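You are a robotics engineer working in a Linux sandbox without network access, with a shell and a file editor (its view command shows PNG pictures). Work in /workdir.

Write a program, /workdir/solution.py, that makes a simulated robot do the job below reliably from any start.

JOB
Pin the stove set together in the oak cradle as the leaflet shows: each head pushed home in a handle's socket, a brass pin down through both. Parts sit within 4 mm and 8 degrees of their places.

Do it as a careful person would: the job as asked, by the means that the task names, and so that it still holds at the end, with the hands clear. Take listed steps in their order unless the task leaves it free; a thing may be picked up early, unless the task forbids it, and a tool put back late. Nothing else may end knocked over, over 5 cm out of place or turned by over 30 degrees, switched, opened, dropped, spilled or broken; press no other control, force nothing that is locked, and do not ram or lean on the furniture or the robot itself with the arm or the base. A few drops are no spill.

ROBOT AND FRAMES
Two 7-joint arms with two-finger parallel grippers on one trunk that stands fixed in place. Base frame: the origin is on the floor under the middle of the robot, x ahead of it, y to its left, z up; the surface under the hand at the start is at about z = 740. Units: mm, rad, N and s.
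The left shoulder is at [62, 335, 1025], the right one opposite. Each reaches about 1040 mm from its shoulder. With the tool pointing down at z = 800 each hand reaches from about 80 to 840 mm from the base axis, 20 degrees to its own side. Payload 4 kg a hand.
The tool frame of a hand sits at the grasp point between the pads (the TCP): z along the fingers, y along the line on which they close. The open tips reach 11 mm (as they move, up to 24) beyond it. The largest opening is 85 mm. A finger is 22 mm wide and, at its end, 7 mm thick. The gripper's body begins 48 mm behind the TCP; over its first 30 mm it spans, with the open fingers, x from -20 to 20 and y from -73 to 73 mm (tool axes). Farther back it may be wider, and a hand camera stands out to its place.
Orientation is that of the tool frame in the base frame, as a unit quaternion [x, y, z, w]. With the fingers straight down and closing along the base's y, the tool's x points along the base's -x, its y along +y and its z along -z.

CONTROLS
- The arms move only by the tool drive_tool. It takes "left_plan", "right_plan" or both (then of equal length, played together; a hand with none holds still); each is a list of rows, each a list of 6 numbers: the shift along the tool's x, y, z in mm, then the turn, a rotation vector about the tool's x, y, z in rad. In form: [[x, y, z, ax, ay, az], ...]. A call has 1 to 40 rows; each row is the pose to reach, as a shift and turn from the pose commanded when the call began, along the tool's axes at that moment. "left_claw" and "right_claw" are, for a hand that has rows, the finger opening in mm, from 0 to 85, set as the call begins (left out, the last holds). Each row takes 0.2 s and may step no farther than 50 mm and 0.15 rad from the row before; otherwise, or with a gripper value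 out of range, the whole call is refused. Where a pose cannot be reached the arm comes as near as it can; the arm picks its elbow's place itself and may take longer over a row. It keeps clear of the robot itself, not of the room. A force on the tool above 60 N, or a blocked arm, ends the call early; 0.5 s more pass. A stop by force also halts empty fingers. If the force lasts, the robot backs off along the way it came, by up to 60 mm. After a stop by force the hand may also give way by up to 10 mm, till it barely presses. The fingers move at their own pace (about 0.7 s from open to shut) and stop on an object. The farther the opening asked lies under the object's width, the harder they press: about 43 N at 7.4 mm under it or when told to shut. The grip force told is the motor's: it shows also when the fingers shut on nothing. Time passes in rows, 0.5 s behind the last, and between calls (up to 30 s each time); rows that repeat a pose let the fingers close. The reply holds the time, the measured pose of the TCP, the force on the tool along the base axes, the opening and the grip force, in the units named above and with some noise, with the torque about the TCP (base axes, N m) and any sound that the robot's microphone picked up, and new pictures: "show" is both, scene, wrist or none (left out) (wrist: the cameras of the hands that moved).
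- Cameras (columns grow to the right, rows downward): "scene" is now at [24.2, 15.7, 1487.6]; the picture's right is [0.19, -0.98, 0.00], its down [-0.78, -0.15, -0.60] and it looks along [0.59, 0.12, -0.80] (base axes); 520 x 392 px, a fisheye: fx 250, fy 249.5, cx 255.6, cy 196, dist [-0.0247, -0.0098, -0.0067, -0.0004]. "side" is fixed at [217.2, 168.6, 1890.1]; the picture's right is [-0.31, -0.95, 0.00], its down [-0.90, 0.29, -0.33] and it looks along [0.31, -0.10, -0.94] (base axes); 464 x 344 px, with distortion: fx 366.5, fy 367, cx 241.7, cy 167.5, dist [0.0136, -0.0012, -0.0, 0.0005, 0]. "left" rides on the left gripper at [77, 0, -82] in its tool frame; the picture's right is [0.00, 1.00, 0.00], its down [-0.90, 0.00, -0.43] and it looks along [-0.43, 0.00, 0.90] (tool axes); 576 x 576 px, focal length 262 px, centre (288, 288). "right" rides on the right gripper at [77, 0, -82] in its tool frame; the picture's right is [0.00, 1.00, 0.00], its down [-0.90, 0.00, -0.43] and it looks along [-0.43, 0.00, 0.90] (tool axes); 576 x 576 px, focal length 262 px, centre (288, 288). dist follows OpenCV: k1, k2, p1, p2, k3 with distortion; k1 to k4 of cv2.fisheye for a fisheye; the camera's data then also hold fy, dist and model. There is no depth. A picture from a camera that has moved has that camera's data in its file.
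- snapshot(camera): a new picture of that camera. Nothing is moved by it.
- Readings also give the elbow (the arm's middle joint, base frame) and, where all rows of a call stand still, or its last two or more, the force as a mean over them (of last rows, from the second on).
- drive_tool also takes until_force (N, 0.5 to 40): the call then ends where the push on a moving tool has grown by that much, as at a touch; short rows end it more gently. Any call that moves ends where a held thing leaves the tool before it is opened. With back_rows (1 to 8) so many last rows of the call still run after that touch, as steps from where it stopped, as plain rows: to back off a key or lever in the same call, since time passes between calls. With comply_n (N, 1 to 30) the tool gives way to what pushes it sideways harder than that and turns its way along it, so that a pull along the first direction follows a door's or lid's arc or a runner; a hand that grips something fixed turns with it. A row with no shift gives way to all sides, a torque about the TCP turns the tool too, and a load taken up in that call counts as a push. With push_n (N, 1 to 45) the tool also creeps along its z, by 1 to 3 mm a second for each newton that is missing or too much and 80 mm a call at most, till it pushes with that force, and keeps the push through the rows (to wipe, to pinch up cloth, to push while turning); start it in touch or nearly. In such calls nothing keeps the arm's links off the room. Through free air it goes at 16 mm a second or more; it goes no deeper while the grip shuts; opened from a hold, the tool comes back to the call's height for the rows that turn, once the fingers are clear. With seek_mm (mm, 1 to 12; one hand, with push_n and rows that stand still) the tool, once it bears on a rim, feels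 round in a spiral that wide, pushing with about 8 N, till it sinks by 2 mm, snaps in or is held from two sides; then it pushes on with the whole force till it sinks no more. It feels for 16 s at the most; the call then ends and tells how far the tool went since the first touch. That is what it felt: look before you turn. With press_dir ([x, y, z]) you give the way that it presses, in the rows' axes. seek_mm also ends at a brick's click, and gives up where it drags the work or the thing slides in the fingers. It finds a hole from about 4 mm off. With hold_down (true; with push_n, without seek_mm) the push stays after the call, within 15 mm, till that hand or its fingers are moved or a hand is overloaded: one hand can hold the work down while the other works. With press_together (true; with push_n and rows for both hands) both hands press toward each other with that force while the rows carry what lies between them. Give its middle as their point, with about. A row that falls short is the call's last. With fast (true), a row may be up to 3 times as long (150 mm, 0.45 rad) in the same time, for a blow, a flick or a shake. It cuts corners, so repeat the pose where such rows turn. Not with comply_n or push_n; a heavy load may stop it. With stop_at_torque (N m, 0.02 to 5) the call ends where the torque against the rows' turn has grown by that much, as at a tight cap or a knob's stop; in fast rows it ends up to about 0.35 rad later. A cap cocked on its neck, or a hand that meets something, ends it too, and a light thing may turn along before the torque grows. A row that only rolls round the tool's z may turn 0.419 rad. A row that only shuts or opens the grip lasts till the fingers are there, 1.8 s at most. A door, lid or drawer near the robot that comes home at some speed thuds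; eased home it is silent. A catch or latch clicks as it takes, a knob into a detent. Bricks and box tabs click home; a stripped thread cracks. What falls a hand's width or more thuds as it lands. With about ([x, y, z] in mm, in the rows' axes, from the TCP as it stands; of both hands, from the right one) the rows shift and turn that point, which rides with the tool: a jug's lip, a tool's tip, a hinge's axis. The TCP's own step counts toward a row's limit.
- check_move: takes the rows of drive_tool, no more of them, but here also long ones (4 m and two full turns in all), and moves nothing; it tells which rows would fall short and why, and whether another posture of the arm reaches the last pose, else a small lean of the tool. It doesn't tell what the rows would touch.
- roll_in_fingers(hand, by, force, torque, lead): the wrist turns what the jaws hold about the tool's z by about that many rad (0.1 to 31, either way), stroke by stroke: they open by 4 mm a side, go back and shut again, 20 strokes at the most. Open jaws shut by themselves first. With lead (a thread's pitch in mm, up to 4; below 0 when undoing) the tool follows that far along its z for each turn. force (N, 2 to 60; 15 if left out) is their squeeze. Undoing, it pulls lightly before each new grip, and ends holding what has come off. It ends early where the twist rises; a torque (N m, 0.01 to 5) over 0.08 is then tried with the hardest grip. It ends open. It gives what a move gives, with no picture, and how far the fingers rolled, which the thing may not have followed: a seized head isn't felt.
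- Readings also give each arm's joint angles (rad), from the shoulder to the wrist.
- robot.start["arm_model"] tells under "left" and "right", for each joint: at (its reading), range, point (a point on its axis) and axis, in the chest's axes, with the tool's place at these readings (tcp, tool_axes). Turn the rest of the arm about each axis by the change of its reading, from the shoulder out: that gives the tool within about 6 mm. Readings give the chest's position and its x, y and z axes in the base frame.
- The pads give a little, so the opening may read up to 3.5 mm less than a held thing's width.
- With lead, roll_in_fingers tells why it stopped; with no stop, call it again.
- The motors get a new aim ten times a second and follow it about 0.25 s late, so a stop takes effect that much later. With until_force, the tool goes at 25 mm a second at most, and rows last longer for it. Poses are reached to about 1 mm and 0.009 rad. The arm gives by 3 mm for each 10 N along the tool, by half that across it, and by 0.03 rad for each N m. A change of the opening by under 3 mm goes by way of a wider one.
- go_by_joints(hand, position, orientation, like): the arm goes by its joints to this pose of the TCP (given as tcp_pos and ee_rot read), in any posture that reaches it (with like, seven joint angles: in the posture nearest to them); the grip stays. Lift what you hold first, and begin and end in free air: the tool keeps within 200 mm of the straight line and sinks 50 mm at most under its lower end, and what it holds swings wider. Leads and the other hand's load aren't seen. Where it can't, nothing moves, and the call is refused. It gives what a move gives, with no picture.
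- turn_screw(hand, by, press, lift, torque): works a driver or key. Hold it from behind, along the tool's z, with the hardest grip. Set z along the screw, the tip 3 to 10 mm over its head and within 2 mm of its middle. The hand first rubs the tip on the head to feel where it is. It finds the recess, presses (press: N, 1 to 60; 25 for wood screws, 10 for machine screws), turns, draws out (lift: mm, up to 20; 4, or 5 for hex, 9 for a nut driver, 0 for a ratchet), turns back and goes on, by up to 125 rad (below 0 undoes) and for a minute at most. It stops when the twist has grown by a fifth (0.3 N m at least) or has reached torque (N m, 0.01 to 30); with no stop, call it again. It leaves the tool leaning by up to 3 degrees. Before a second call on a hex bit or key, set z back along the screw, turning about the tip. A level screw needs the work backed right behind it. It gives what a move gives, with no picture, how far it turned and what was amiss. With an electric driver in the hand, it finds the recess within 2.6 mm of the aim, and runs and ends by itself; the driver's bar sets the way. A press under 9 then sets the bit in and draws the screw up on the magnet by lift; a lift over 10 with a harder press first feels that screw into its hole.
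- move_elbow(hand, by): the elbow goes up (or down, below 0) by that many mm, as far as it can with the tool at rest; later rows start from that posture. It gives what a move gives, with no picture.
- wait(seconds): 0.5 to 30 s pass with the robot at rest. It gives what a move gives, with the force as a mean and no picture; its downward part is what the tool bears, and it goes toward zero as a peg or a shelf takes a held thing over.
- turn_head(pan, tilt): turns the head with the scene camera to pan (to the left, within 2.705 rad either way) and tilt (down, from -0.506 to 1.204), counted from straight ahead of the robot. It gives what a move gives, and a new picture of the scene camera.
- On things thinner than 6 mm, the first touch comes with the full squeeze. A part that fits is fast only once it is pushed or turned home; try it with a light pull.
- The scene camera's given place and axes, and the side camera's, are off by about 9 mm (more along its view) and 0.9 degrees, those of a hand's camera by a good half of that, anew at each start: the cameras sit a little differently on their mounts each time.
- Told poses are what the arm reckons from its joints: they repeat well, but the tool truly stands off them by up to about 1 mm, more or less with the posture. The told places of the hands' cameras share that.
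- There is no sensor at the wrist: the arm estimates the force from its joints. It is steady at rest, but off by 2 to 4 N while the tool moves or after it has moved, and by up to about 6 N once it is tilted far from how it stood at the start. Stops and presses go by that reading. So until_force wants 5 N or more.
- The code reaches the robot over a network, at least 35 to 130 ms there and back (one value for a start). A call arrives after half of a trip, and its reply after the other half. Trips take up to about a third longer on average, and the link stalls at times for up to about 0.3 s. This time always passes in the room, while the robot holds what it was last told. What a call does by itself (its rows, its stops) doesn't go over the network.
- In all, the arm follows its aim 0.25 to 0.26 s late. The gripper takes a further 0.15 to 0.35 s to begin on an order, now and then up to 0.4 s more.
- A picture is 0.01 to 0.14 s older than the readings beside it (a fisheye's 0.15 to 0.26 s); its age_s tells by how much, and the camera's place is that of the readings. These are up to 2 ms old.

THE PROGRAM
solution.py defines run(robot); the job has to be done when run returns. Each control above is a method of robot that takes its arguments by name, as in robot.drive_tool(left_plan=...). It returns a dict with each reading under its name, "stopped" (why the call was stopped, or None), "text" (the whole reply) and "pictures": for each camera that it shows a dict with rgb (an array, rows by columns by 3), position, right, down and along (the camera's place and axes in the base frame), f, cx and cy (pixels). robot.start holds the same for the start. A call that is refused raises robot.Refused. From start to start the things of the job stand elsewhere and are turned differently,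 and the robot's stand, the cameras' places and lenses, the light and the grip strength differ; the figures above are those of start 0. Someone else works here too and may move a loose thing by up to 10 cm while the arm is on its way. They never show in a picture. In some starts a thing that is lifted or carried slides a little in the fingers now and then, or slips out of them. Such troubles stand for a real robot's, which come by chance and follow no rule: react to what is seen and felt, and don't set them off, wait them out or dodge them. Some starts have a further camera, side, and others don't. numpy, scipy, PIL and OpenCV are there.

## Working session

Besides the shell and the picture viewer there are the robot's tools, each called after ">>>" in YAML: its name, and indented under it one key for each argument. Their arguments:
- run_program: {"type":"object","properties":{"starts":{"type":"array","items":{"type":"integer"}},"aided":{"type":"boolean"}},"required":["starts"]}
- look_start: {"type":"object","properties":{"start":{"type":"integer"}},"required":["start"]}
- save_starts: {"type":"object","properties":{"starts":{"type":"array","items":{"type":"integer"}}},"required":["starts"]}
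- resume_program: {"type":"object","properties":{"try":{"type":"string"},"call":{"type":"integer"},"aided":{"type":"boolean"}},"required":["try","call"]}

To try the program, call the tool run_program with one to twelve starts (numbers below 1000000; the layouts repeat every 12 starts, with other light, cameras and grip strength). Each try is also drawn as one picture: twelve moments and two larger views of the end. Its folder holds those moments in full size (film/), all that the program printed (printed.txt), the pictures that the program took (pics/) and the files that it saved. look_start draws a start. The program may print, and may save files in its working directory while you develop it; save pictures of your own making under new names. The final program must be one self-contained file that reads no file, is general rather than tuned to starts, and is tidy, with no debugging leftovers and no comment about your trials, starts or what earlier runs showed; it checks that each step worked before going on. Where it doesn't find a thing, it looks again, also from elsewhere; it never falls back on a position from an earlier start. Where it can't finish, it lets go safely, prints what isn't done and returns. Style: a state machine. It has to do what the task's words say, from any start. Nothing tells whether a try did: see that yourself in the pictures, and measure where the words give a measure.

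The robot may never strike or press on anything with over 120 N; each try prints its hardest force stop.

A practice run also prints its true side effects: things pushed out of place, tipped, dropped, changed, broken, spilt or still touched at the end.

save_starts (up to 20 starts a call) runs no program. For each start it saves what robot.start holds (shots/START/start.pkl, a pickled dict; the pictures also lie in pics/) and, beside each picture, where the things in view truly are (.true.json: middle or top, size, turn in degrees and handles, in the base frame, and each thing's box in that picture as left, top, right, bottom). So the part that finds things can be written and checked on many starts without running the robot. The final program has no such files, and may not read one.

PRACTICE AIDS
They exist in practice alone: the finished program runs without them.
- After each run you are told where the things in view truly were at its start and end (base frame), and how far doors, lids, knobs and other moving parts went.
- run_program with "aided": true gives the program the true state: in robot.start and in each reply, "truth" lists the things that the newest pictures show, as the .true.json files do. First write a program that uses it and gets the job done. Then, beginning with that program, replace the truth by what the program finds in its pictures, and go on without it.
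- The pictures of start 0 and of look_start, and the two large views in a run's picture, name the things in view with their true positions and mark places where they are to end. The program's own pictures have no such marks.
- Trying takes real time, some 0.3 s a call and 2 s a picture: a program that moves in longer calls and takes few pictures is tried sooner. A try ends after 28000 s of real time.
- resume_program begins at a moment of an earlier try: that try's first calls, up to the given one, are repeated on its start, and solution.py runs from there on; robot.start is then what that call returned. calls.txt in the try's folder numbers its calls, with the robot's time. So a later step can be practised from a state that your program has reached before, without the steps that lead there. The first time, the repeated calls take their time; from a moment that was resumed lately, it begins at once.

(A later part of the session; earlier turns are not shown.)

View /workdir/v/a.png

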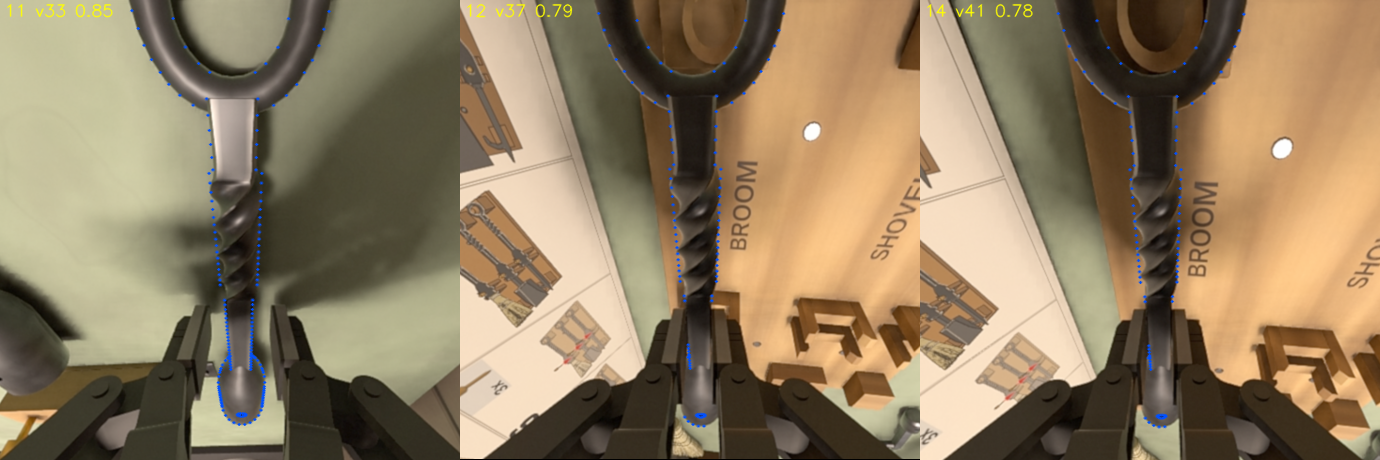

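>>> run_program:
  starts: [0]

```text
start 0: the program ran to its end; ended at 810 s after 335 calls; force stops 0; side effects: none; picture: runs/011_start0/film.png
truly, at the start (base frame, mm): socket handle middle [696.0, -196.0, 751.0], turned 2.0 degrees; poker head middle [433.0, 380.0, 749.0], turned -72.0 degrees; brass pin middle [512.0, -226.0, 770.0], turned -90.0 degrees; socket handle middle [677.0, -272.0, 751.0], turned -6.0 degrees; shovel head middle [629.0, 377.0, 752.0], turned -86.0 degrees; brass pin middle [512.0, -269.0, 771.0], turned -90.0 degrees; socket handle middle [604.0, -382.0, 751.0], turned -5.0 degrees; stove broom head middle [802.0, 537.0, 752.0], turned -87.0 degrees; brass pin middle [513.0, -314.0, 771.0], turned -90.0 degrees
truly, at the end (base frame, mm): socket handle middle [638.0, -6.0, 786.0], turned -90.0 degrees; poker head middle [568.0, 164.0, 785.0], turned -90.0 degrees; brass pin middle [509.0, -151.0, 745.0], turned 23.0 degrees; socket handle middle [555.0, -6.0, 786.0], turned -90.0 degrees; shovel head middle [638.0, 162.0, 785.0], turned -90.0 degrees; socket handle middle [742.0, -6.0, 786.0], turned -90.0 degrees; stove broom head middle [742.0, 164.0, 785.0], turned -90.0 degrees
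.0,-0.0,-0.0]
#281-283 approach>SEARCH  cpu0
     fit#116 pin v286 0.57/28 [0.5,0.4,0.2,0.0,1.0,0.0] x3
     fit#117 pin v286 0.33/61 [-4.3,0.7,-0.4,-0.0,0.0,-0.1] x3
     fit#118 pin v286 0.39/57 [-0.5,2.2,0.1,0.0,0.0,-1.1] x3
     fit#119 pin v286 0.50/106 [1.6,-0.8,1.1,-0.0,0.0,0.1] x3
     fit#120 pin v286 0.93/179 [0.7,-0.8,0.1,0.0,-0.2,-5.7] x3
#284-290 search>CHOOSE missing [] cpu2
     fit#121 pin v292 0.26/92 [1.7,-0.3,1.0,0.0,0.0,0.1] x3
     fit#122 pin v292 0.20/112 [-3.2,0.0,-0.2,-0.0,0.0,-0.0] x3
     fit#123 pin v292 0.17/128 [0.1,-4.6,2.0,-0.0,0.0,-0.1] x3
     fit#124 pin v292 0.76/45 [-2.6,1.2,0.5,-0.0,1.0,-0.0] x3
#291-296 search>CHOOSE missing [] cpu2
#297-296 choose>APPROACH r pin->poker c0.0 p90 r180 sw0 o30 at [555.9, 89.4, 810.6][179.6, 88.8, 180.0] cpu1
     fit#125 pin v299 0.55/42 [1.0,-5.4,-1.4,0.0,-0.0,-0.0]
#297-299 approach>SEARCH  cpu0
     fit#126 pin v302 0.55/29 [1.3,0.1,-0.6,-0.0,-0.0,0.0] x3
     fit#127 pin v302 0.34/61 [-4.3,0.8,-0.3,-0.0,0.0,-0.1] x3
     fit#128 pin v302 0.33/57 [-0.4,2.7,-0.1,-0.0,0.0,-0.0] x3
     fit#129 pin v302 0.51/102 [1.2,0.8,-0.1,-0.0,-0.0,-0.1] x3
     fit#130 pin v302 0.94/179 [1.2,-0.5,0.1,0.0,-0.2,-5.7] x3
#300-306 search>CHOOSE missing [] cpu2
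     fit#131 pin v308 0.27/96 [0.8,0.2,3.3,-0.0,0.0,-0.0] x3
     fit#132 pin v308 0.20/114 [-3.1,-0.1,-0.2,0.0,0.0,0.0] x3
     fit#133 pin v308 0.22/128 [-0.1,6.0,-1.0,-0.0,-0.1,-0.0] x3
     fit#134 pin v308 0.76/46 [-3.6,0.1,0.4,-0.0,0.1,-0.0] x3
#307-312 search>CHOOSE missing [] cpu2
#313-312 choose>APPROACH r pin->poker c0.0 p90 r180 sw0 o30 at [555.8, 88.3, 811.6][178.9, 89.8, 179.3] cpu2
     fit#135 pin v315 0.60/42 [1.2,-4.4,-1.6,-0.0,-0.0,-0.1]
     fit#136 pin v319 0.52/42 [-0.2,3.4,0.2,0.0,0.0,-0.0]
#316-321 descend>SEARCH  cpu0
     fit#137 pin v324 0.47/32 [1.3,0.3,-0.6,0.0,-0.0,0.0] x3
     fit#138 pin v324 0.36/56 [1.4,3.2,0.6,-0.0,-0.0,0.0] x3
     fit#139 pin v324 0.39/57 [-0.7,2.1,0.0,0.0,0.0,-1.1] x3
     fit#140 pin v324 0.62/115 [1.2,-0.7,1.1,-0.0,0.0,-0.9] x3
     fit#141 pin v324 0.91/179 [-0.5,-0.7,0.0,-0.0,-0.1,-5.7] x3
#322-328 search>CHOOSE missing [] cpu3
     fit#142 pin v330 0.25/96 [1.8,-0.2,1.0,0.0,0.0,0.1] x3
     fit#143 pin v330 0.22/112 [-2.8,-0.0,0.0,0.0,0.0,0.0] x3
     fit#144 pin v330 0.20/128 [0.5,-4.8,2.1,0.0,0.0,-0.0] x3
     fit#145 pin v330 0.85/46 [-2.7,1.3,0.5,-0.0,0.0,1.0] x3
#329-334 search>CHOOSE missing [] cpu2
#335-334 choose>FINISH  cpu0
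Not done: pin in the poker lane
calls 335 time [810.1]
```

```bash
cd /workdir && sed -n 13,175p runs/011_start0/printed.txt | cut -c1-170
```

```text
     fit#10 han v29 0.89/214 [-0.2,-0.3,0.6,0.8,0.3,0.0]
     fit#11 han v33 0.82/182 [0.5,0.2,0.5,-0.4,-0.2,0.0]
#34-34 grip>CARRY w12.2 cpu0
     fit#12 han v37 0.82/98 [1.2,0.1,0.0,0.0,-0.3,0.2]
     fit#13 han v39 0.80/98 [-0.0,0.2,0.2,-0.3,-0.1,0.0]
     fit#14 han v41 0.80/98 [-0.3,-0.2,-0.2,0.2,-0.1,-0.1]
#37-41 line_up>INSERT hold [0.9,0.1,0.1,-0.1,-0.5,0.1] drift [0.0,-0.3,-0.4,0.1,0.1,-0.1] cpu1
#42-42 insert>RELEASE [0.0,0.0,1.4,0.1,0.3,0.1] F[-0.0, 0.0, 1.0] cpu0
     fit#15 han v46 0.90/232 [-0.2,0.0,0.5,-2.2,-0.1,0.0]
#46-46 check>CHOOSE [-0.2, 0.5, 2.2] cpu0
handle sits in the broom lane
#47-46 choose>APPROACH r handle->shovel c0.0 p0 r0 sw0 o30 at [601.8, -199.4, 757.4][-178.1, -3.2, -0.4] cpu2
     fit#16 han v50 0.89/212 [0.6,0.6,-0.1,0.9,0.6,-0.1]
     fit#17 han v54 0.86/166 [0.6,-0.6,0.2,-0.3,0.1,0.0]
#55-55 grip>CARRY w12.2 cpu0
     fit#18 han v58 0.80/94 [0.1,0.0,-0.5,-0.2,-0.3,0.1]
     fit#19 han v60 0.80/95 [0.0,0.3,-0.1,0.4,0.2,0.3]
     fit#20 han v62 0.81/94 [0.0,0.2,0.5,-0.3,-0.2,-0.1]
     fit#21 han v64 0.80/94 [0.0,-0.0,0.1,-0.1,-0.1,0.0]
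     fit#22 han v66 0.83/96 [-0.1,-0.0,-0.4,0.2,0.2,0.1]
#58-67 line_up>INSERT hold [0.2,0.5,-0.4,-0.1,-0.2,0.3] drift [-0.4,0.3,0.1,0.0,-0.1,-0.0] cpu2
#68-68 insert>RELEASE [-0.1,0.6,0.3,0.2,0.5,0.1] F[-1.0, 0.0, -0.0] cpu0
     fit#23 han v72 0.84/239 [-0.5,-0.1,0.2,0.8,0.5,-0.0]
#72-72 check>CHOOSE [-0.5, 0.3, 0.9] cpu0
handle sits in the shovel lane
#73-72 choose>APPROACH r handle->poker c0.0 p0 r0 sw0 o30 at [583.3, -262.9, 757.6][174.0, -3.3, -0.1] cpu1
     fit#24 han v76 0.86/212 [1.3,-1.6,-1.1,0.6,0.4,-0.1]
     fit#25 han v80 0.81/170 [-0.6,1.2,0.2,-0.1,0.2,0.0]
#81-81 grip>CARRY w12.2 cpu0
the handle isn't in the fingers
#82-85 carry>SEARCH  cpu0
     fit#26 han v88 0.84/662 [-6.9,-3.8,-0.4,-0.5,-0.7,-2.0] x3
#86-92 search>CHOOSE missing [] cpu1
#93-92 choose>APPROACH r handle->poker c0.0 p0 r0 sw0 o30 at [582.3, -263.4, 756.2][174.0, -4.1, -0.4] cpu1
     fit#27 han v96 0.89/212 [1.4,-2.0,-0.5,0.3,1.4,0.0]
     fit#28 han v100 0.81/175 [-0.5,1.5,0.2,-0.1,0.3,0.0]
     fit#29 han v102 0.81/165 [-0.1,-0.1,0.1,-0.1,0.0,-0.1]
#103-103 grip>CARRY w12.2 cpu0
     fit#30 han v106 0.77/93 [-0.2,-0.0,-0.4,0.1,0.0,0.2]
     fit#31 han v108 0.77/97 [-0.0,0.1,-1.0,0.1,0.3,-0.1]
     fit#32 han v110 0.76/99 [-0.2,0.4,-0.7,-0.3,0.3,0.1]
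     fit#33 han v112 0.77/101 [0.2,-0.0,-0.4,0.1,0.1,0.0]
     fit#34 han v114 0.77/100 [0.1,0.1,-0.3,-0.2,-0.0,0.0]
#106-114 line_up>INSERT hold [-0.1,0.5,-2.8,-0.2,0.8,0.2] drift [-0.5,0.3,-0.1,-0.1,-0.1,-0.0] cpu2
#115-115 insert>RELEASE [-0.3,0.7,-2.3,0.1,0.5,0.4] F[-0.0, 1.0, 0.0] cpu0
     fit#35 han v119 0.84/160 [-0.3,-0.4,-0.6,1.0,-2.8,-0.2]
#119-119 check>CHOOSE [-0.3, 0.7, 2.9] cpu0
handle sits in the poker lane
#120-119 choose>APPROACH l broom head->broom c2.0 p0 r10 sw0 o44 at [807.1, 462.1, 752.8][-86.9, 0.1, -0.1] cpu1
     fit#36 bro v125 0.88/241 [-0.1,-1.0,1.2,0.5,-0.2,-0.1]
     fit#37 bro v129 0.88/154 [-0.2,-0.2,0.1,0.0,0.1,0.1]
#130-130 grip>CARRY w27.2 cpu0
     fit#38 bro v133 0.85/91 [0.1,-0.2,1.1,-0.2,-1.2,0.2]
     fit#39 han v133 0.86/77 [-0.0,0.3,0.2,-0.1,0.0,0.2]
     fit#40 bro v135 0.87/91 [0.1,0.2,-0.6,0.1,0.5,0.4]
     fit#41 han v135 0.84/63 [-0.6,0.4,0.8,-0.3,0.0,-0.0]
     fit#42 bro v137 0.84/83 [-0.6,-0.2,-0.4,-0.0,0.2,0.1]
     fit#43 han v137 0.77/62 [-0.7,0.3,0.3,-0.1,0.0,0.0]
     fit#44 bro v139 0.88/83 [-0.0,0.2,0.4,-0.1,-0.1,0.0]
     fit#45 han v139 0.81/62 [-0.4,0.4,0.9,-0.1,0.0,-0.0]
     fit#46 bro v141 0.87/82 [-0.0,-0.2,0.2,-0.2,-0.1,-0.2]
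     fit#47 han v141 0.78/63 [-0.7,0.4,0.4,-0.2,0.0,0.0]
#133-142 line_up>INSERT hold [-0.5,-0.3,0.7,-0.5,-0.7,0.5] drift [0.4,0.8,-1.0,-0.2,-0.0,-0.0] cpu2
#143-143 insert>RELEASE [0.6,0.7,0.2,-0.1,1.7,0.3] F[2.0, 4.0, -0.0] cpu0
     fit#48 han v147 0.94/135 [-0.2,-0.3,-0.1,0.3,-0.0,0.3]
     fit#49 bro v147 0.81/151 [0.2,0.8,-0.5,-0.5,-0.2,-0.1]
#147-147 check>CHOOSE [0.6, 0.1, 0.4] cpu1
broom head sits in the broom lane
#148-147 choose>APPROACH l shovel head->shovel c0.0 p0 r0 sw0 o31 at [634.3, 303.3, 752.6][-85.9, 0.1, 0.5] cpu0
     fit#50 sho v151 0.88/274 [-0.7,0.2,0.4,-0.1,0.2,0.0]
     fit#51 sho v155 0.84/152 [0.0,-0.3,-0.2,-0.1,0.1,0.1]
#156-156 grip>CARRY w14.1 cpu0
     fit#52 sho v159 0.91/106 [-0.0,-0.3,1.9,0.6,-0.4,-0.2]
     fit#53 han v159 0.88/68 [-1.1,-0.1,0.1,0.5,0.0,0.1]
     fit#54 sho v161 0.97/106 [0.2,0.0,0.1,-0.5,-0.0,0.2]
     fit#55 han v161 0.87/54 [-1.0,-0.0,0.2,0.3,-0.0,-0.0]
     fit#56 sho v163 0.92/106 [-0.4,0.3,-0.3,-0.4,0.0,0.1]
     fit#57 han v163 0.73/52 [-0.9,-0.1,0.7,0.3,0.0,0.0]
     fit#58 sho v165 0.93/106 [0.6,-0.3,0.3,0.1,-0.1,-0.1]
     fit#59 han v165 0.76/50 [-0.9,-0.1,0.7,0.3,-0.0,-0.0]
     fit#60 sho v167 0.93/106 [-0.1,-0.1,-0.4,0.0,0.1,-0.0]
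     fit#61 han v167 0.83/52 [-0.9,-0.1,0.3,0.2,-0.0,0.0]
#159-168 line_up>INSERT hold [0.3,-0.5,1.7,-0.1,-0.4,-0.1] drift [0.4,0.1,-0.7,-0.1,-0.0,0.0] cpu1
#169-169 insert>RELEASE [0.9,0.5,1.0,-0.4,1.2,0.1] F[-1.0, 6.0, -1.0] cpu0
     fit#62 han v173 0.83/100 [-0.7,-0.5,0.0,0.1,-0.0,-0.3]
     fit#63 sho v173 0.87/183 [0.2,0.3,-1.2,0.5,0.3,-0.0]
#173-173 check>CHOOSE [0.5, 0.9, 0.5] cpu0
shovel head sits in the shovel lane
#174-173 choose>APPROACH l poker head->poker c0.0 p0 r0 sw0 o29 at [444.5, 303.5, 753.7][-71.7, -3.1, 0.5] cpu1
     fit#64 pok v177 0.89/234 [-0.5,0.2,0.2,0.1,0.3,-0.3]
     fit#65 pok v181 0.85/185 [0.0,0.1,0.3,0.1,0.1,0.1]
#182-182 grip>CARRY w12.2 cpu0
     fit#66 pok v185 0.91/117 [1.0,-0.2,2.5,1.0,-0.9,0.3]
     fit#67 han v185 0.85/66 [-1.0,-0.1,0.1,0.4,0.0,0.2]
     fit#68 pok v187 0.92/117 [-0.1,-0.1,-0.3,0.4,0.0,-0.1]
     fit#69 han v187 0.83/58 [-0.9,-0.1,0.1,0.3,0.0,-0.0]
     fit#70 pok v189 0.92/116 [0.2,-0.1,0.2,-0.0,-0.1,-0.0]
     fit#71 han v189 0.79/56 [-0.9,-0.2,0.2,0.2,0.0,-0.1]
#185-189 line_up>INSERT hold [1.1,-0.4,2.4,1.3,-0.9,0.2] drift [0.0,0.1,-0.8,-0.1,0.1,-0.1] cpu1
#190-190 insert>RELEASE [0.7,0.6,0.9,-0.4,1.4,-0.0] F[1.0, 6.0, 2.0] cpu0
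     fit#72 han v194 0.88/124 [-0.5,-0.2,-0.0,0.2,-0.0,-0.4]
     fit#73 pok v194 0.91/180 [0.7,-1.0,-0.2,0.5,0.2,-0.6]
#194-194 check>CHOOSE [1.1, 1.0, 0.6] cpu0
poker head sits in the poker lane
#195-194 choose>APPROACH r pin->broom c2.3 p68 r-120 sw0 o30 at [513.0, -315.0, 789.8][174.8, 88.9, 85.0] cpu3
     fit#74 pin v199 0.96/51 [-0.6,-0.9,-0.5,-0.0,0.1,0.0]
     fit#75 pin v203 0.96/56 [-0.6,-0.2,-0.3,0.0,-0.0,0.0]
#204-204 grip>CARRY w12.8 cpu0
     fit#76 pin v208 0.97/70 [2.7,-0.0,-0.6,-0.0,0.1,0.3]
     fit#77 han v208 0.91/193 [-0.6,-0.3,0.3,0.3,0.1,-0.0]
     fit#78 pin v210 0.99/70 [0.1,0.1,-0.0,-0.0,0.0,0.1]
     fit#79 han v210 0.87/188 [-0.7,-0.2,0.2,0.4,0.1,-0.1]
     fit#80 pin v212 0.97/69 [0.3,-0.2,0.3,-0.0,-0.3,-0.5]
     fit#81 han v212 0.77/151 [-0.6,-0.7,-0.2,0.3,0.2,0.0]
#208-212 line_up>INSERT hold [3.1,-0.1,-0.3,0.0,-0.2,-0.1] drift [-0.1,-0.1,0.1,0.1,0.0,-0.0] cpu1
#213-213 insert>RELEASE [2.0,-0.5,0.3,0.3,0.0,-0.2] F[-1.0, 1.0, 7.0] cpu0
     fit#82 han v217 0.87/157 [-0.5,-0.4,0.2,0.1,0.1,-0.0]
     fit#83 pin v217 0.89/38 [0.1,-0.2,0.2,-0.0,0.0,-0.0]
#217-217 check>CHOOSE [0.5, 0.6, 0.3] cpu0
pin sits in the broom lane
#218-217 choose>APPROACH r pin->shovel c0.8 p82 r-120 sw0 o30 at [512.4, -269.5, 790.2][177.5, 88.9, 87.8] cpu4
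     fit#84 pin v220 0.96/49 [-0.3,-0.4,-0.6,-0.0,0.1,-0.1]
     fit#85 pin v224 0.94/48 [0.8,0.4,-0.8,-0.0,0.1,-0.0]
#225-225 grip>CARRY w12.8 cpu0
     fit#86 pin v229 0.97/62 [-0.5,0.3,-0.4,0.0,0.6,0.3]
     fit#87 han v229 0.88/173 [-0.8,-0.3,0.1,0.1,0.1,0.0]
     fit#88 pin v231 0.95/62 [0.0,0.1,0.1,0.0,-0.1,-0.4]
     fit#89 han v231 0.88/158 [-0.5,-0.4,0.1,0.1,0.1,-0.0]
     fit#90 pin v233 0.97/62 [-0.2,0.2,-0.2,0.0,0.2,0.2]
     fit#91 han v233 0.89/148 [-0.6,-0.4,0.1,0.1,0.1,-0.0]
#229-233 line_up>INSERT hold [-0.7,0.6,-0.5,-0.0,0.7,0.1] drift [-0.0,0.2,-0.2,0.1,-0.0,-0.1] cpu0
#234-234 insert>RELEASE [2.0,-0.2,0.3,-0.2,0.2,0.0] F[-0.0, -1.0, 4.0] cpu0
     fit#92 han v238 0.90/155 [-0.7,-0.4,0.1,-0.1,0.1,-0.0]
     fit#93 pin v238 0.95/42 [-0.2,0.0,-0.2,-0.0,0.1,-0.0]
#238-238 check>CHOOSE [-0.2, 0.2, 0.3] cpu0
pin sits in the shovel lane
#239-238 choose>APPROACH r pin->poker c0.0 p90 r-120 sw0 o30 at [512.2, -226.5, 790.2][177.8, 89.0, 88.1] cpu2
     fit#94 pin v241 0.93/43 [0.2,0.2,-1.1,0.0,0.1,0.0]
     fit#95 pin v245 0.92/49 [-0.9,-0.4,1.1,-0.0,-0.0,0.0]
#246-246 grip>CARRY w12.8 cpu0
   STOP 248 drive_tool stopped in row 18 (right hand): the held thing left the tool; the commanded pose is now the measured one
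   SOUND 248 heard: thud
the pin isn't in the fingers
#247-251 carry>SEARCH  cpu0
     fit#96 pin v254 0.31/89 [4.9,-0.2,1.8,-0.0,-0.0,0.0] x3
     fit#97 pin v254 0.25/99 [0.5,4.5,1.2,-0.0,-0.0,0.1] x3
     fit#98 pin v254 0.25/133 [-0.9,5.4,0.3,-0.0,-0.0,0.1] x3
     fit#99 pin v254 0.53/32 [3.1,-0.5,2.7,-0.0,0.0,0.0] x3
     fit#100 pin v254 0.93/302 [-0.0,2.3,0.9,0.0,-0.4,-5.6] x3
#252-258 search>CHOOSE missing [] cpu3
     fit#101 pin v260 0.26/96 [0.8,0.1,3.4,0.0,0.0,-0.0] x3
     fit#102 pin v260 0.20/102 [0.8,5.4,1.0,0.0,0.0,-0.0] x3
     fit#103 pin v260 0.19/134 [-2.6,-4.2,2.8,0.0,0.0,-0.0] x3
     fit#104 pin v260 0.73/45 [-3.6,0.2,0.5,0.0,0.1,-0.0] x3
#259-264 search>CHOOSE missing [] cpu2
#265-264 choose>APPROACH r pin->poker c0.0 p90 r180 sw0 o30 at [555.9, 88.3, 811.6][176.7, 89.8, 177.1] cpu1
     fit#105 pin v267 0.55/42 [-0.9,1.5,1.0,-0.0,0.0,0.0]
#265-267 approach>SEARCH  cpu0
     fit#106 pin v270 0.57/30 [1.4,0.2,-0.6,0.0,-0.0,0.0] x3
     fit#107 pin v270 0.37/63 [-4.5,0.7,-0.4,0.0,0.0,-0.1] x3
     fit#108 pin v270 0.37/57 [-0.5,1.9,0.1,0.0,0.0,-1.1] x3
     fit#109 pin v270 0.52/103 [1.4,-0.8,1.1,0.0,0.9,0.0] x3
     fit#110 pin v270 0.93/179 [0.4,0.2,0.0,0.0,-0.1,-5.6] x3
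```

```bash
cd /workdir && ls && wc -l src/*.py && cat build.sh ed.py
```

```text
__pycache__
build.sh
cal0.npy
cal9.pkl
core.py
cradle.json
dev_tail.py
dv.py
e1.py
e2.py
e3.py
e4.py
ed.py
exp_common.py
geo.py
lay.py
lib0.py
mont.py
ofit.py
ov.py
parts.json
pics
runs
shots
solution.py
src
src_v1
start0
t1.py
t10.py
t11.py
t12.py
t13.py
t14.py
t15.py
t16.py
t17.py
t18.py
t19.py
t2.py
t20.py
t3.py
t4.py
t5.py
t6.py
t7.py
t8.py
t9.py
v
   17 src/00_head.py
   59 src/10_geometry.py
  146 src/20_shapes.py
  167 src/30_models.py
  158 src/35_arm.py
  177 src/40_view.py
   90 src/45_find.py
  165 src/50_scene.py
  254 src/60_plan.py
  359 src/70_job.py
 1592 total
#!/bin/bash
# build.sh [extra files]: concatenates src/*.py (+ extras) into solution.py
cd /workdir; cat src/*.py "$@" > solution.py; python3 -m py_compile solution.py
def sub(p,a,b,n=1):
    import glob
    p=glob.glob(f'/workdir/src/{p}*.py')[0] if p[0].isdigit() else p
    s=open(p).read(); assert s.count(a)==n,(p,a,s.count(a)); open(p,'w').write(s.replace(a,b))
def cut(p,a,b,new):
    import glob
    p=glob.glob(f'/workdir/src/{p}*.py')[0] if p[0].isdigit() else p
    s=open(p).read(); i=s.index(a); j=s.index(b,i+1) if b else len(s); open(p,'w').write(s[:i]+new+s[j:])
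```

```bash
cd /workdir && cat src/00_head.py src/10_geometry.py src/20_shapes.py src/30_models.py
```

```text
"""Pin the stove set together in its cradle: three handles, broom, shovel, poker, three pins.

The hand cameras find the things by colour and outline, and place them exactly by fitting the
edges of their models. A state machine (Job) takes the leaflet's steps one by one.
"""
from collections import Counter
from copy import copy
from dataclasses import dataclass, replace
from enum import Enum, auto
from functools import cache, cached_property
from itertools import islice, product

import cv2
import numpy as np
from scipy.spatial import ConvexHull
from scipy.spatial.transform import Rotation

# ---------------------------------------------------------------- geometry

EX, EY, EZ = np.eye(3)


def unit(v):
    v = np.asarray(v, float)
    return v / np.maximum(np.linalg.norm(v, axis=-1, keepdims=True), 1e-9)


def turn(axis, degrees):
    return Rotation.from_rotvec(unit(axis) * np.radians(degrees)).as_matrix()


def frame(position=(0, 0, 0), rotation=np.eye(3)):
    pose = np.eye(4)
    pose[:3, :3], pose[:3, 3] = rotation, position
    return pose


def twist(six):
    """The pose that a shift (mm) and a rotation vector (rad) describe."""
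    return frame(six[:3], Rotation.from_rotvec(six[3:6]).as_matrix())


def untwist(pose):
    return np.r_[pose[:3, 3], Rotation.from_matrix(pose[:3, :3]).as_rotvec()]


def inverse(pose):
    return frame(-pose[:3, :3].T @ pose[:3, 3], pose[:3, :3].T)


def apply(pose, points):
    return np.asarray(points, float) @ pose[:3, :3].T + pose[:3, 3]


def shifted(pose, by):
    return frame(by) @ pose


def heading(vector):
    return np.degrees(np.arctan2(vector[1], vector[0]))


def wrap(degrees):
    return (degrees + 180.0) % 360.0 - 180.0


def angle_between(a, b):
    return np.degrees(np.arccos(np.clip(unit(a) @ unit(b), -1, 1)))


def gap(a, b):
    """Distance (mm) and angle (degrees) between two poses."""
    six = untwist(inverse(a) @ b)
    return np.linalg.norm(six[:3]), np.degrees(np.linalg.norm(six[3:]))


# ---------------------------------------------------------------- shapes

class Shape:
    """A rigid body made of lofts, with the edges that a camera can see on it."""

    def __init__(self, spacing=3.0, maskable=True):
        self.spacing, self.maskable = spacing, maskable
        self.edges = np.zeros((0, 13))     # point, direction, two face normals, crease flag
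        self.pieces = []                   # corners of the convex pieces
        self.planes = []

    def _edge(self, a, b, normal_a, normal_b, crease):
        length = np.linalg.norm(b - a)
        if length < 0.3:
            return
        count = max(1, int(length / self.spacing + 0.37))
        points = a + np.outer((np.arange(count) + 0.5) / count, b - a)
        rest = np.r_[unit(b - a), normal_a, normal_b, crease]
        self.edges = np.vstack([self.edges, np.c_[points, np.tile(rest, (count, 1))]])

    def loft(self, sections, ends=(True, True), edges=True):
        """Add the solid that runs through a row of convex cross sections."""
        s = np.asarray(sections, float)
        count = s.shape[1]
        ahead = np.roll(s, -1, axis=1)
        middles = s.mean(axis=1)
        normals = unit(np.cross(ahead[1:] - s[:-1], s[1:] - ahead[:-1]))
        outward = (s[1:] + ahead[:-1]) / 2 - (middles[1:] + middles[:-1])[:, None] / 2
        normals *= np.sign((normals * outward).sum(-1).sum(-1))[:, None, None]
        caps = []
        for ring, away in ((s[0], middles[0] - middles[1]), (s[-1], middles[-1] - middles[-2])):
            normal = unit(np.cross(ring[1] - ring[0], ring[2] - ring[1]))
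            caps.append(np.tile(normal * np.sign(normal @ away), (count, 1)))
        faces = np.concatenate([caps[:1], normals, caps[1:]])
        for i in range(len(s)):
            if i:
                corners = s[i - 1:i + 1].reshape(-1, 3)
                self.pieces.append(corners)
                self.planes.append(np.unique(ConvexHull(corners).equations.round(3), axis=0))
            rim = edges and (0 < i < len(s) - 1 or ends[i > 0])
            for j in range(count):
                if rim:
                    a, b = faces[i, j], faces[i + 1, j]
                    self._edge(s[i, j], ahead[i, j], a, b, a @ b < 0.85)
                if i and edges:
                    a, b = faces[i, j - 1], faces[i, j]
                    self._edge(s[i - 1, j], s[i, j], a, b, a @ b < 0.85 and count < 8)
        return self

    def box(self, xs, ys, zs, **options):
        ring = [(ys[0], zs[0]), (ys[1], zs[0]), (ys[1], zs[1]), (ys[0], zs[1])]
        return self.loft([[(x, y, z) for y, z in ring] for x in xs], **options)

    def rod(self, profile, pose=np.eye(4), sides=24, **options):
        """A round solid along x; the profile lists (x, radius) or (x, half width, half height)."""
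        a = 2 * np.pi * np.arange(sides) / sides
        rings = [np.c_[np.full(sides, p[0]), p[1] * np.cos(a), p[-1] * np.sin(a)] for p in profile]
        return self.loft(apply(pose, rings), **options)

    def tube(self, path, radii, **options):
        """A round wire bent along a level path."""
        path = np.asarray(path, float)
        across = unit(np.cross(EZ, np.gradient(path, axis=0)))
        a = 2 * np.pi * np.arange(10) / 10
        return self.loft([p + r * (np.outer(np.cos(a), n) + np.outer(np.sin(a), EZ))
                          for p, n, r in zip(path, across, radii)], **options)

    def mark(self, points, normals):
        """A closed outline drawn on the surface, such as the rim of a hole."""
        normals = np.broadcast_to(normals, np.shape(points))
        for i in range(len(points)):
            normal = unit(normals[i - 1] + normals[i])
            self._edge(points[i - 1], points[i], normal, normal, True)
        return self

    def hides(self, eye, points, grown=-0.2):
        """Which of the points lie behind or inside this body, as seen from the eye."""
        hidden = np.zeros(len(points), bool)
        rays = eye - points
        for planes in self.planes:
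            height = points @ planes[:, :3].T + planes[:, 3] - grown
            rate = rays @ planes[:, :3].T
            crossing = -height / np.where(np.abs(rate) < 1e-9, -1e-9, rate)
            enters = np.where(rate < 1e-9, crossing, 0).max(axis=1).clip(0)
            leaves = np.where(rate >= 1e-9, crossing, 1).min(axis=1).clip(None, 1)
            hidden |= enters < leaves
        return hidden

    def visible_edges(self, eye):
        """Indices of the edge points that show from the eye."""
        e = self.edges
        rays = eye - e[:, :3]
        first, second = (e[:, 6:9] * rays).sum(1) > 0, (e[:, 9:12] * rays).sum(1) > 0
        index = np.flatnonzero((first != second) | (first & (e[:, 12] > 0)))
        lifted = e[index, :3] + 0.3 * unit(e[index, 6:9] + e[index, 9:12])
        return index[~self.hides(eye, lifted)]

    @cached_property
    def points(self):
        """The corners, and points along all edges."""
        points = np.vstack(self.pieces + [self.edges[:, :3]])
        return points[np.unique((points / 2).round(), axis=0, return_index=True)[1]]

    @cached_property
    def bounds(self):
        corners = np.vstack(self.pieces)
        return corners.min(axis=0), corners.max(axis=0)

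    def distance(self, points, within):
        """How near the nearest of the points comes, up to a limit; below 0 if it is inside."""
        low, high = self.bounds
        points = points[((points > low - within) & (points < high + within)).all(axis=1)]
        if not len(points):
            return within
        planes, firsts = np.vstack(self.planes), np.cumsum([0] + [len(p) for p in self.planes[:-1]])
        heights = points @ planes[:, :3].T + planes[:, 3]
        return np.maximum.reduceat(heights, firsts, axis=1).min()


def clearance(shape, pose, bodies, within):
    """The gap between a shape at a pose and the nearest of the bodies, up to a limit."""
    nearest = within
    for body in bodies:
        relative = inverse(pose) @ body.pose
        nearest = min(nearest, shape.distance(apply(relative, body.shape.points), within),
                      body.shape.distance(apply(inverse(relative), shape.points), within))
    return nearest


def lowest(shape, pose):
    return apply(pose, shape.points)[:, 2].min()


def circle(centre, radius, count=12):
    a = 2 * np.pi * np.arange(count) / count
    return np.asarray(centre, float) + radius * np.c_[np.cos(a), np.sin(a), 0 * a]


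def cross_holes(shape, x, rim, radius):
    """Mark both rims of an upright hole through a rod that lies along x."""
    for side in (1, -1):
        points = rim + x * EX
        points[:, 2] = side * np.sqrt(radius ** 2 - points[:, 1] ** 2)
        shape.mark(points, unit(points * (0, 1, 1)))


# ---------------------------------------------------------------- the things
# A part's frame sits in its pin hole, x toward the end that is joined, z up.
# The cradle's frame sits on the table under the middle lane's pin, y toward the heads.

TABLE_Z = 740.0
LANE_X = {"broom": 104.4, "shovel": 0.0, "poker": -83.1}
AXIS_HEIGHT = 46.0
MOUTH_X = 20.4
RING_X = -190.0
PLUG_END = 18.2
PIN_POINT = 45.4
BLOCK_HOLES = (-44.2, 0.0, 44.2)
PIN_HEIGHT = {"block": 49.7, "socket": 67.6}
UPRIGHT = frame(rotation=turn(EY, -90))
POINT_DOWN = turn(EY, 90)


def make_plate(spacing):
    return Shape(spacing).box((-113, 147), (-219, 146), (0, 11.9))


def make_cradle():
    s = make_plate(4.0)
    rests = {"broom": (34, 33.7), "shovel": (29.9, 33.8), "poker": (15.8, 40.0)}
    for lane, x in LANE_X.items():
        s.box((x - 20.8, x + 20.8), (-211.5, -176.7), (11.9, 41.8))
        s.rod([(41.8, 11.4), (49.4, 11.4), (56.6, 7.1)], frame((x, -189.7, 0)) @ UPRIGHT, sides=16)
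        for ys in ((-18.9, -7.1), (7.1, 18.9)):
            s.box((x - 16.8, x + 16.8), ys, (11.9, 30.5), ends=(False, False))
            post = ((16.8, 11.9), (25.4, 11.9), (25.4, 51.7), (20.6, 51.7), (16.8, 46.5))
            for side in (1, -1):
                s.loft([[(x + side * a, y, z) for a, z in post] for y in ys])
        half, top = rests[lane]
        rest = ((95.2, 11.9), (139.2, 11.9), (139.2, top - 3.7), (131.6, top), (95.2, top))
        s.loft([[(a, y, z) for y, z in rest] for a in (x - half, x + half)])
    for x in (-40.8, 52.1):
        for y in (-149.3, 61.0):
            s.mark(circle((x, y, 12.9), 4.8), EZ)
    return s


def make_handle():
    s = Shape().rod([(MOUTH_X, 15.6), (-18.3, 15.6), (-28.2, 13.6), (-43, 7.2)], ends=(True, False))
    for xs in ((-107, -43), (-176, -157)):
        s.box(xs, (-5.8, 5.8), (-5.8, 5.8), ends=(False, False))
    s.rod([(-157, 7.8), (-107, 7.8)], sides=12, ends=(False, False))
    s.tube(circle((RING_X, 0, 0), 16.5, 16)[1:], [4.0] * 15, ends=(False, False))
    s.mark(circle((0, 0, MOUTH_X), 13.4, 16)[:, [2, 0, 1]], EX)
    cross_holes(s, 0, circle((0, 0, 0), 2.9), 15.6)
    return s


def make_plug():
    s = Shape().rod([(PLUG_END, 9.4), (15.4, 12), (-21.3, 12), (-28.8, 7.3)])
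    cross_holes(s, 0, circle((0, 0, 0), 3.1), 12)
    return s


def make_poker():
    s = make_plug()
    s.loft([[(x, -w, -w), (x, w, -w), (x, w, w), (x, -w, w)]
            for x, w in ((-28.8, 5.5), (-141.6, 5.5), (-170, 1.8))], ends=(False, True))
    hook = [(-133.5, 5, 0), (-133.5, 15.4, 0), (-128.7, 24.5, 0), (-121.2, 30, 0), (-109.6, 32.2, 0)]
    return s.tube(hook, [3.5, 3.6, 3.2, 2.8, 1.3], ends=(False, True))


def make_shovel():
    s = make_plug().box((-67.1, -28.8), (-6.5, 6.5), (-6.5, 6.5), ends=(False, False))
    return s.loft([[(x, -w, -11.7), (x, w, -11.7), (x, w, z), (x, -w, z)]
                   for x, w, z in ((-67.1, 33.4, 9.7), (-129, 38.8, 2.6), (-166.7, 42.1, -10.5))])


def make_broom():
    s = Shape().rod([(17.2, 11.2), (14.9, 12), (-35, 12), (-50, 14.4, 12), (-67, 20.1, 12),
                     (-86, 26.8, 11), (-125, 37.8, 10.4), (-173, 49, 9.8)])
    rim = 3.1 * np.array([(1, 1, 0), (1, 0, 0), (1, -1, 0), (0, -1, 0),
                          (-1, -1, 0), (-1, 0, 0), (-1, 1, 0), (0, 1, 0)])
    cross_holes(s, 0, rim, 12)
    band = circle((0, 0, 0), 12.3, 16)[:, [2, 0, 1]]
    for x in (13.8, 9.4, -11.2, -15.6, -27.2, -31.6):
        s.mark(band + x * EX, unit(band))
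    return s


def make_pin():
    """The pin's frame sits in the middle of its head, x toward the point."""
    return Shape(2.0).rod([(-7.5, 4.6), (-4.4, 6.5), (5.4, 6.5), (6.3, 5.5), (6.35, 2.5),
                           (39.3, 2.5), (PIN_POINT, 0.9)], sides=16)


def make_block():
    return Shape().box((-62, 62), (-13.5, 13.5), (0, 30))


def make_leaflet():
    """The leaflet on its stand; its frame sits in the middle of its foot."""
    return Shape(8.0).loft([[(0, y, 0), (193, y, 0), (134, y, 265)] for y in (-210, 210)])


def make_walls():
    """The walls behind the table and to its right, about their corner."""
    return Shape(50.0).box((0, 100), (-100, 1400), (0, 700)).box((-850, 0), (-100, 0), (0, 700))


def pad_reach(opening):
    """How far the pads' ends stand beyond the TCP."""
    return np.interp(opening, [0, 12, 24, 40, 60, 85], [21.0, 20.8, 20.2, 18.4, 15.0, 8.7])


def finger_reach(opening):
    """How far beyond the TCP the finger tips touch."""
    return pad_reach(opening) + 3.2


def make_pads(opening):
    s, tip = Shape(2.0, maskable=False), pad_reach(opening)
    for side in (1, -1):
        s.box((-11, 11), sorted((side * opening / 2, side * (opening / 2 + 6.5))), (tip - 37.5, tip))
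    return s


@cache
def make_hand(opening):
    """Fingers, gripper, cameras and wrist in the tool's frame."""
    s, tip, inner = Shape(5.0), finger_reach(opening), opening / 2
    for side in (1, -1):
        finger = ((inner, tip), (inner + 7, tip), (inner + 15, tip - 12), (inner + 15, tip - 40), (inner, tip - 40))
        s.loft([[(x, side * y, z) for y, z in finger] for x in (-11, 11)])
    s.loft([[(-20, -y, z), (20, -y, z), (20, y, z), (-20, y, z)]
            for y, z in ((inner + 26, tip - 40), (73, -48), (73, -78))])
    s.rod([(-330, 47), (-78, 47)], UPRIGHT, sides=12)
    return s.box((60, 97), (-17, 17), (-104, -64)).box((30, 88), (-50, 50), (-180, -130))


@dataclass(eq=False)
class Kind:
    """What is known about one sort of thing."""
    name: str
    shape: Shape
    material: str
    height: float             # of its frame when it lies on the table
    pitch: float = 0.0        # degrees that its x then points downward
    width: float = 0.0        # between the fingers
    grips: tuple = ()         # places along x where the fingers take it, the best first
    depth: float = 0.0        # how far under its axis they reach
    rounded: bool = False     # a square shank rolls to suit the fingers, a round one does not
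    camera_side: float = 180  # 180 puts the hand's camera toward its x, 0 away from it
    side: str = "left"        # the arm that usually takes it

    def lying(self, x, y, yaw, level=TABLE_Z):
        return frame((x, y, level + self.height), turn(EZ, yaw) @ turn(EY, self.pitch))


CRADLE = Kind("cradle", make_cradle(), "oak", 0.0)
BLOCK = Kind("pin block", make_block(), "oak", 0.0)
HANDLE = Kind("handle", make_handle(), "iron", 17.0, -3.4, 11.6, (-80, -92, -64), 8.5, camera_side=0, side="right")
BROOM = Kind("broom head", make_broom(), "straw", 12.3, 0.0, 26.0, (-33, -37, -24), 10.8, rounded=True)
SHOVEL = Kind("shovel head", make_shovel(), "iron", 12.2, 0.0, 13.0, (-48,), 9.0)
POKER = Kind("poker head", make_poker(), "iron", 13.3, -3.4, 11.0, (-42, -62), 6.5)
PIN = Kind("pin", make_pin(), "brass", 6.5, 7.0, 12.5, (0,), 5.3, rounded=True, side="right")
HEADS = {"broom": BROOM, "shovel": SHOVEL, "poker": POKER}

# The leaflet's steps: what goes into which lane of the cradle.
STEPS = ([(HANDLE, lane) for lane in LANE_X] + [(HEADS[lane], lane) for lane in LANE_X]
         + [(PIN, lane) for lane in LANE_X])
```

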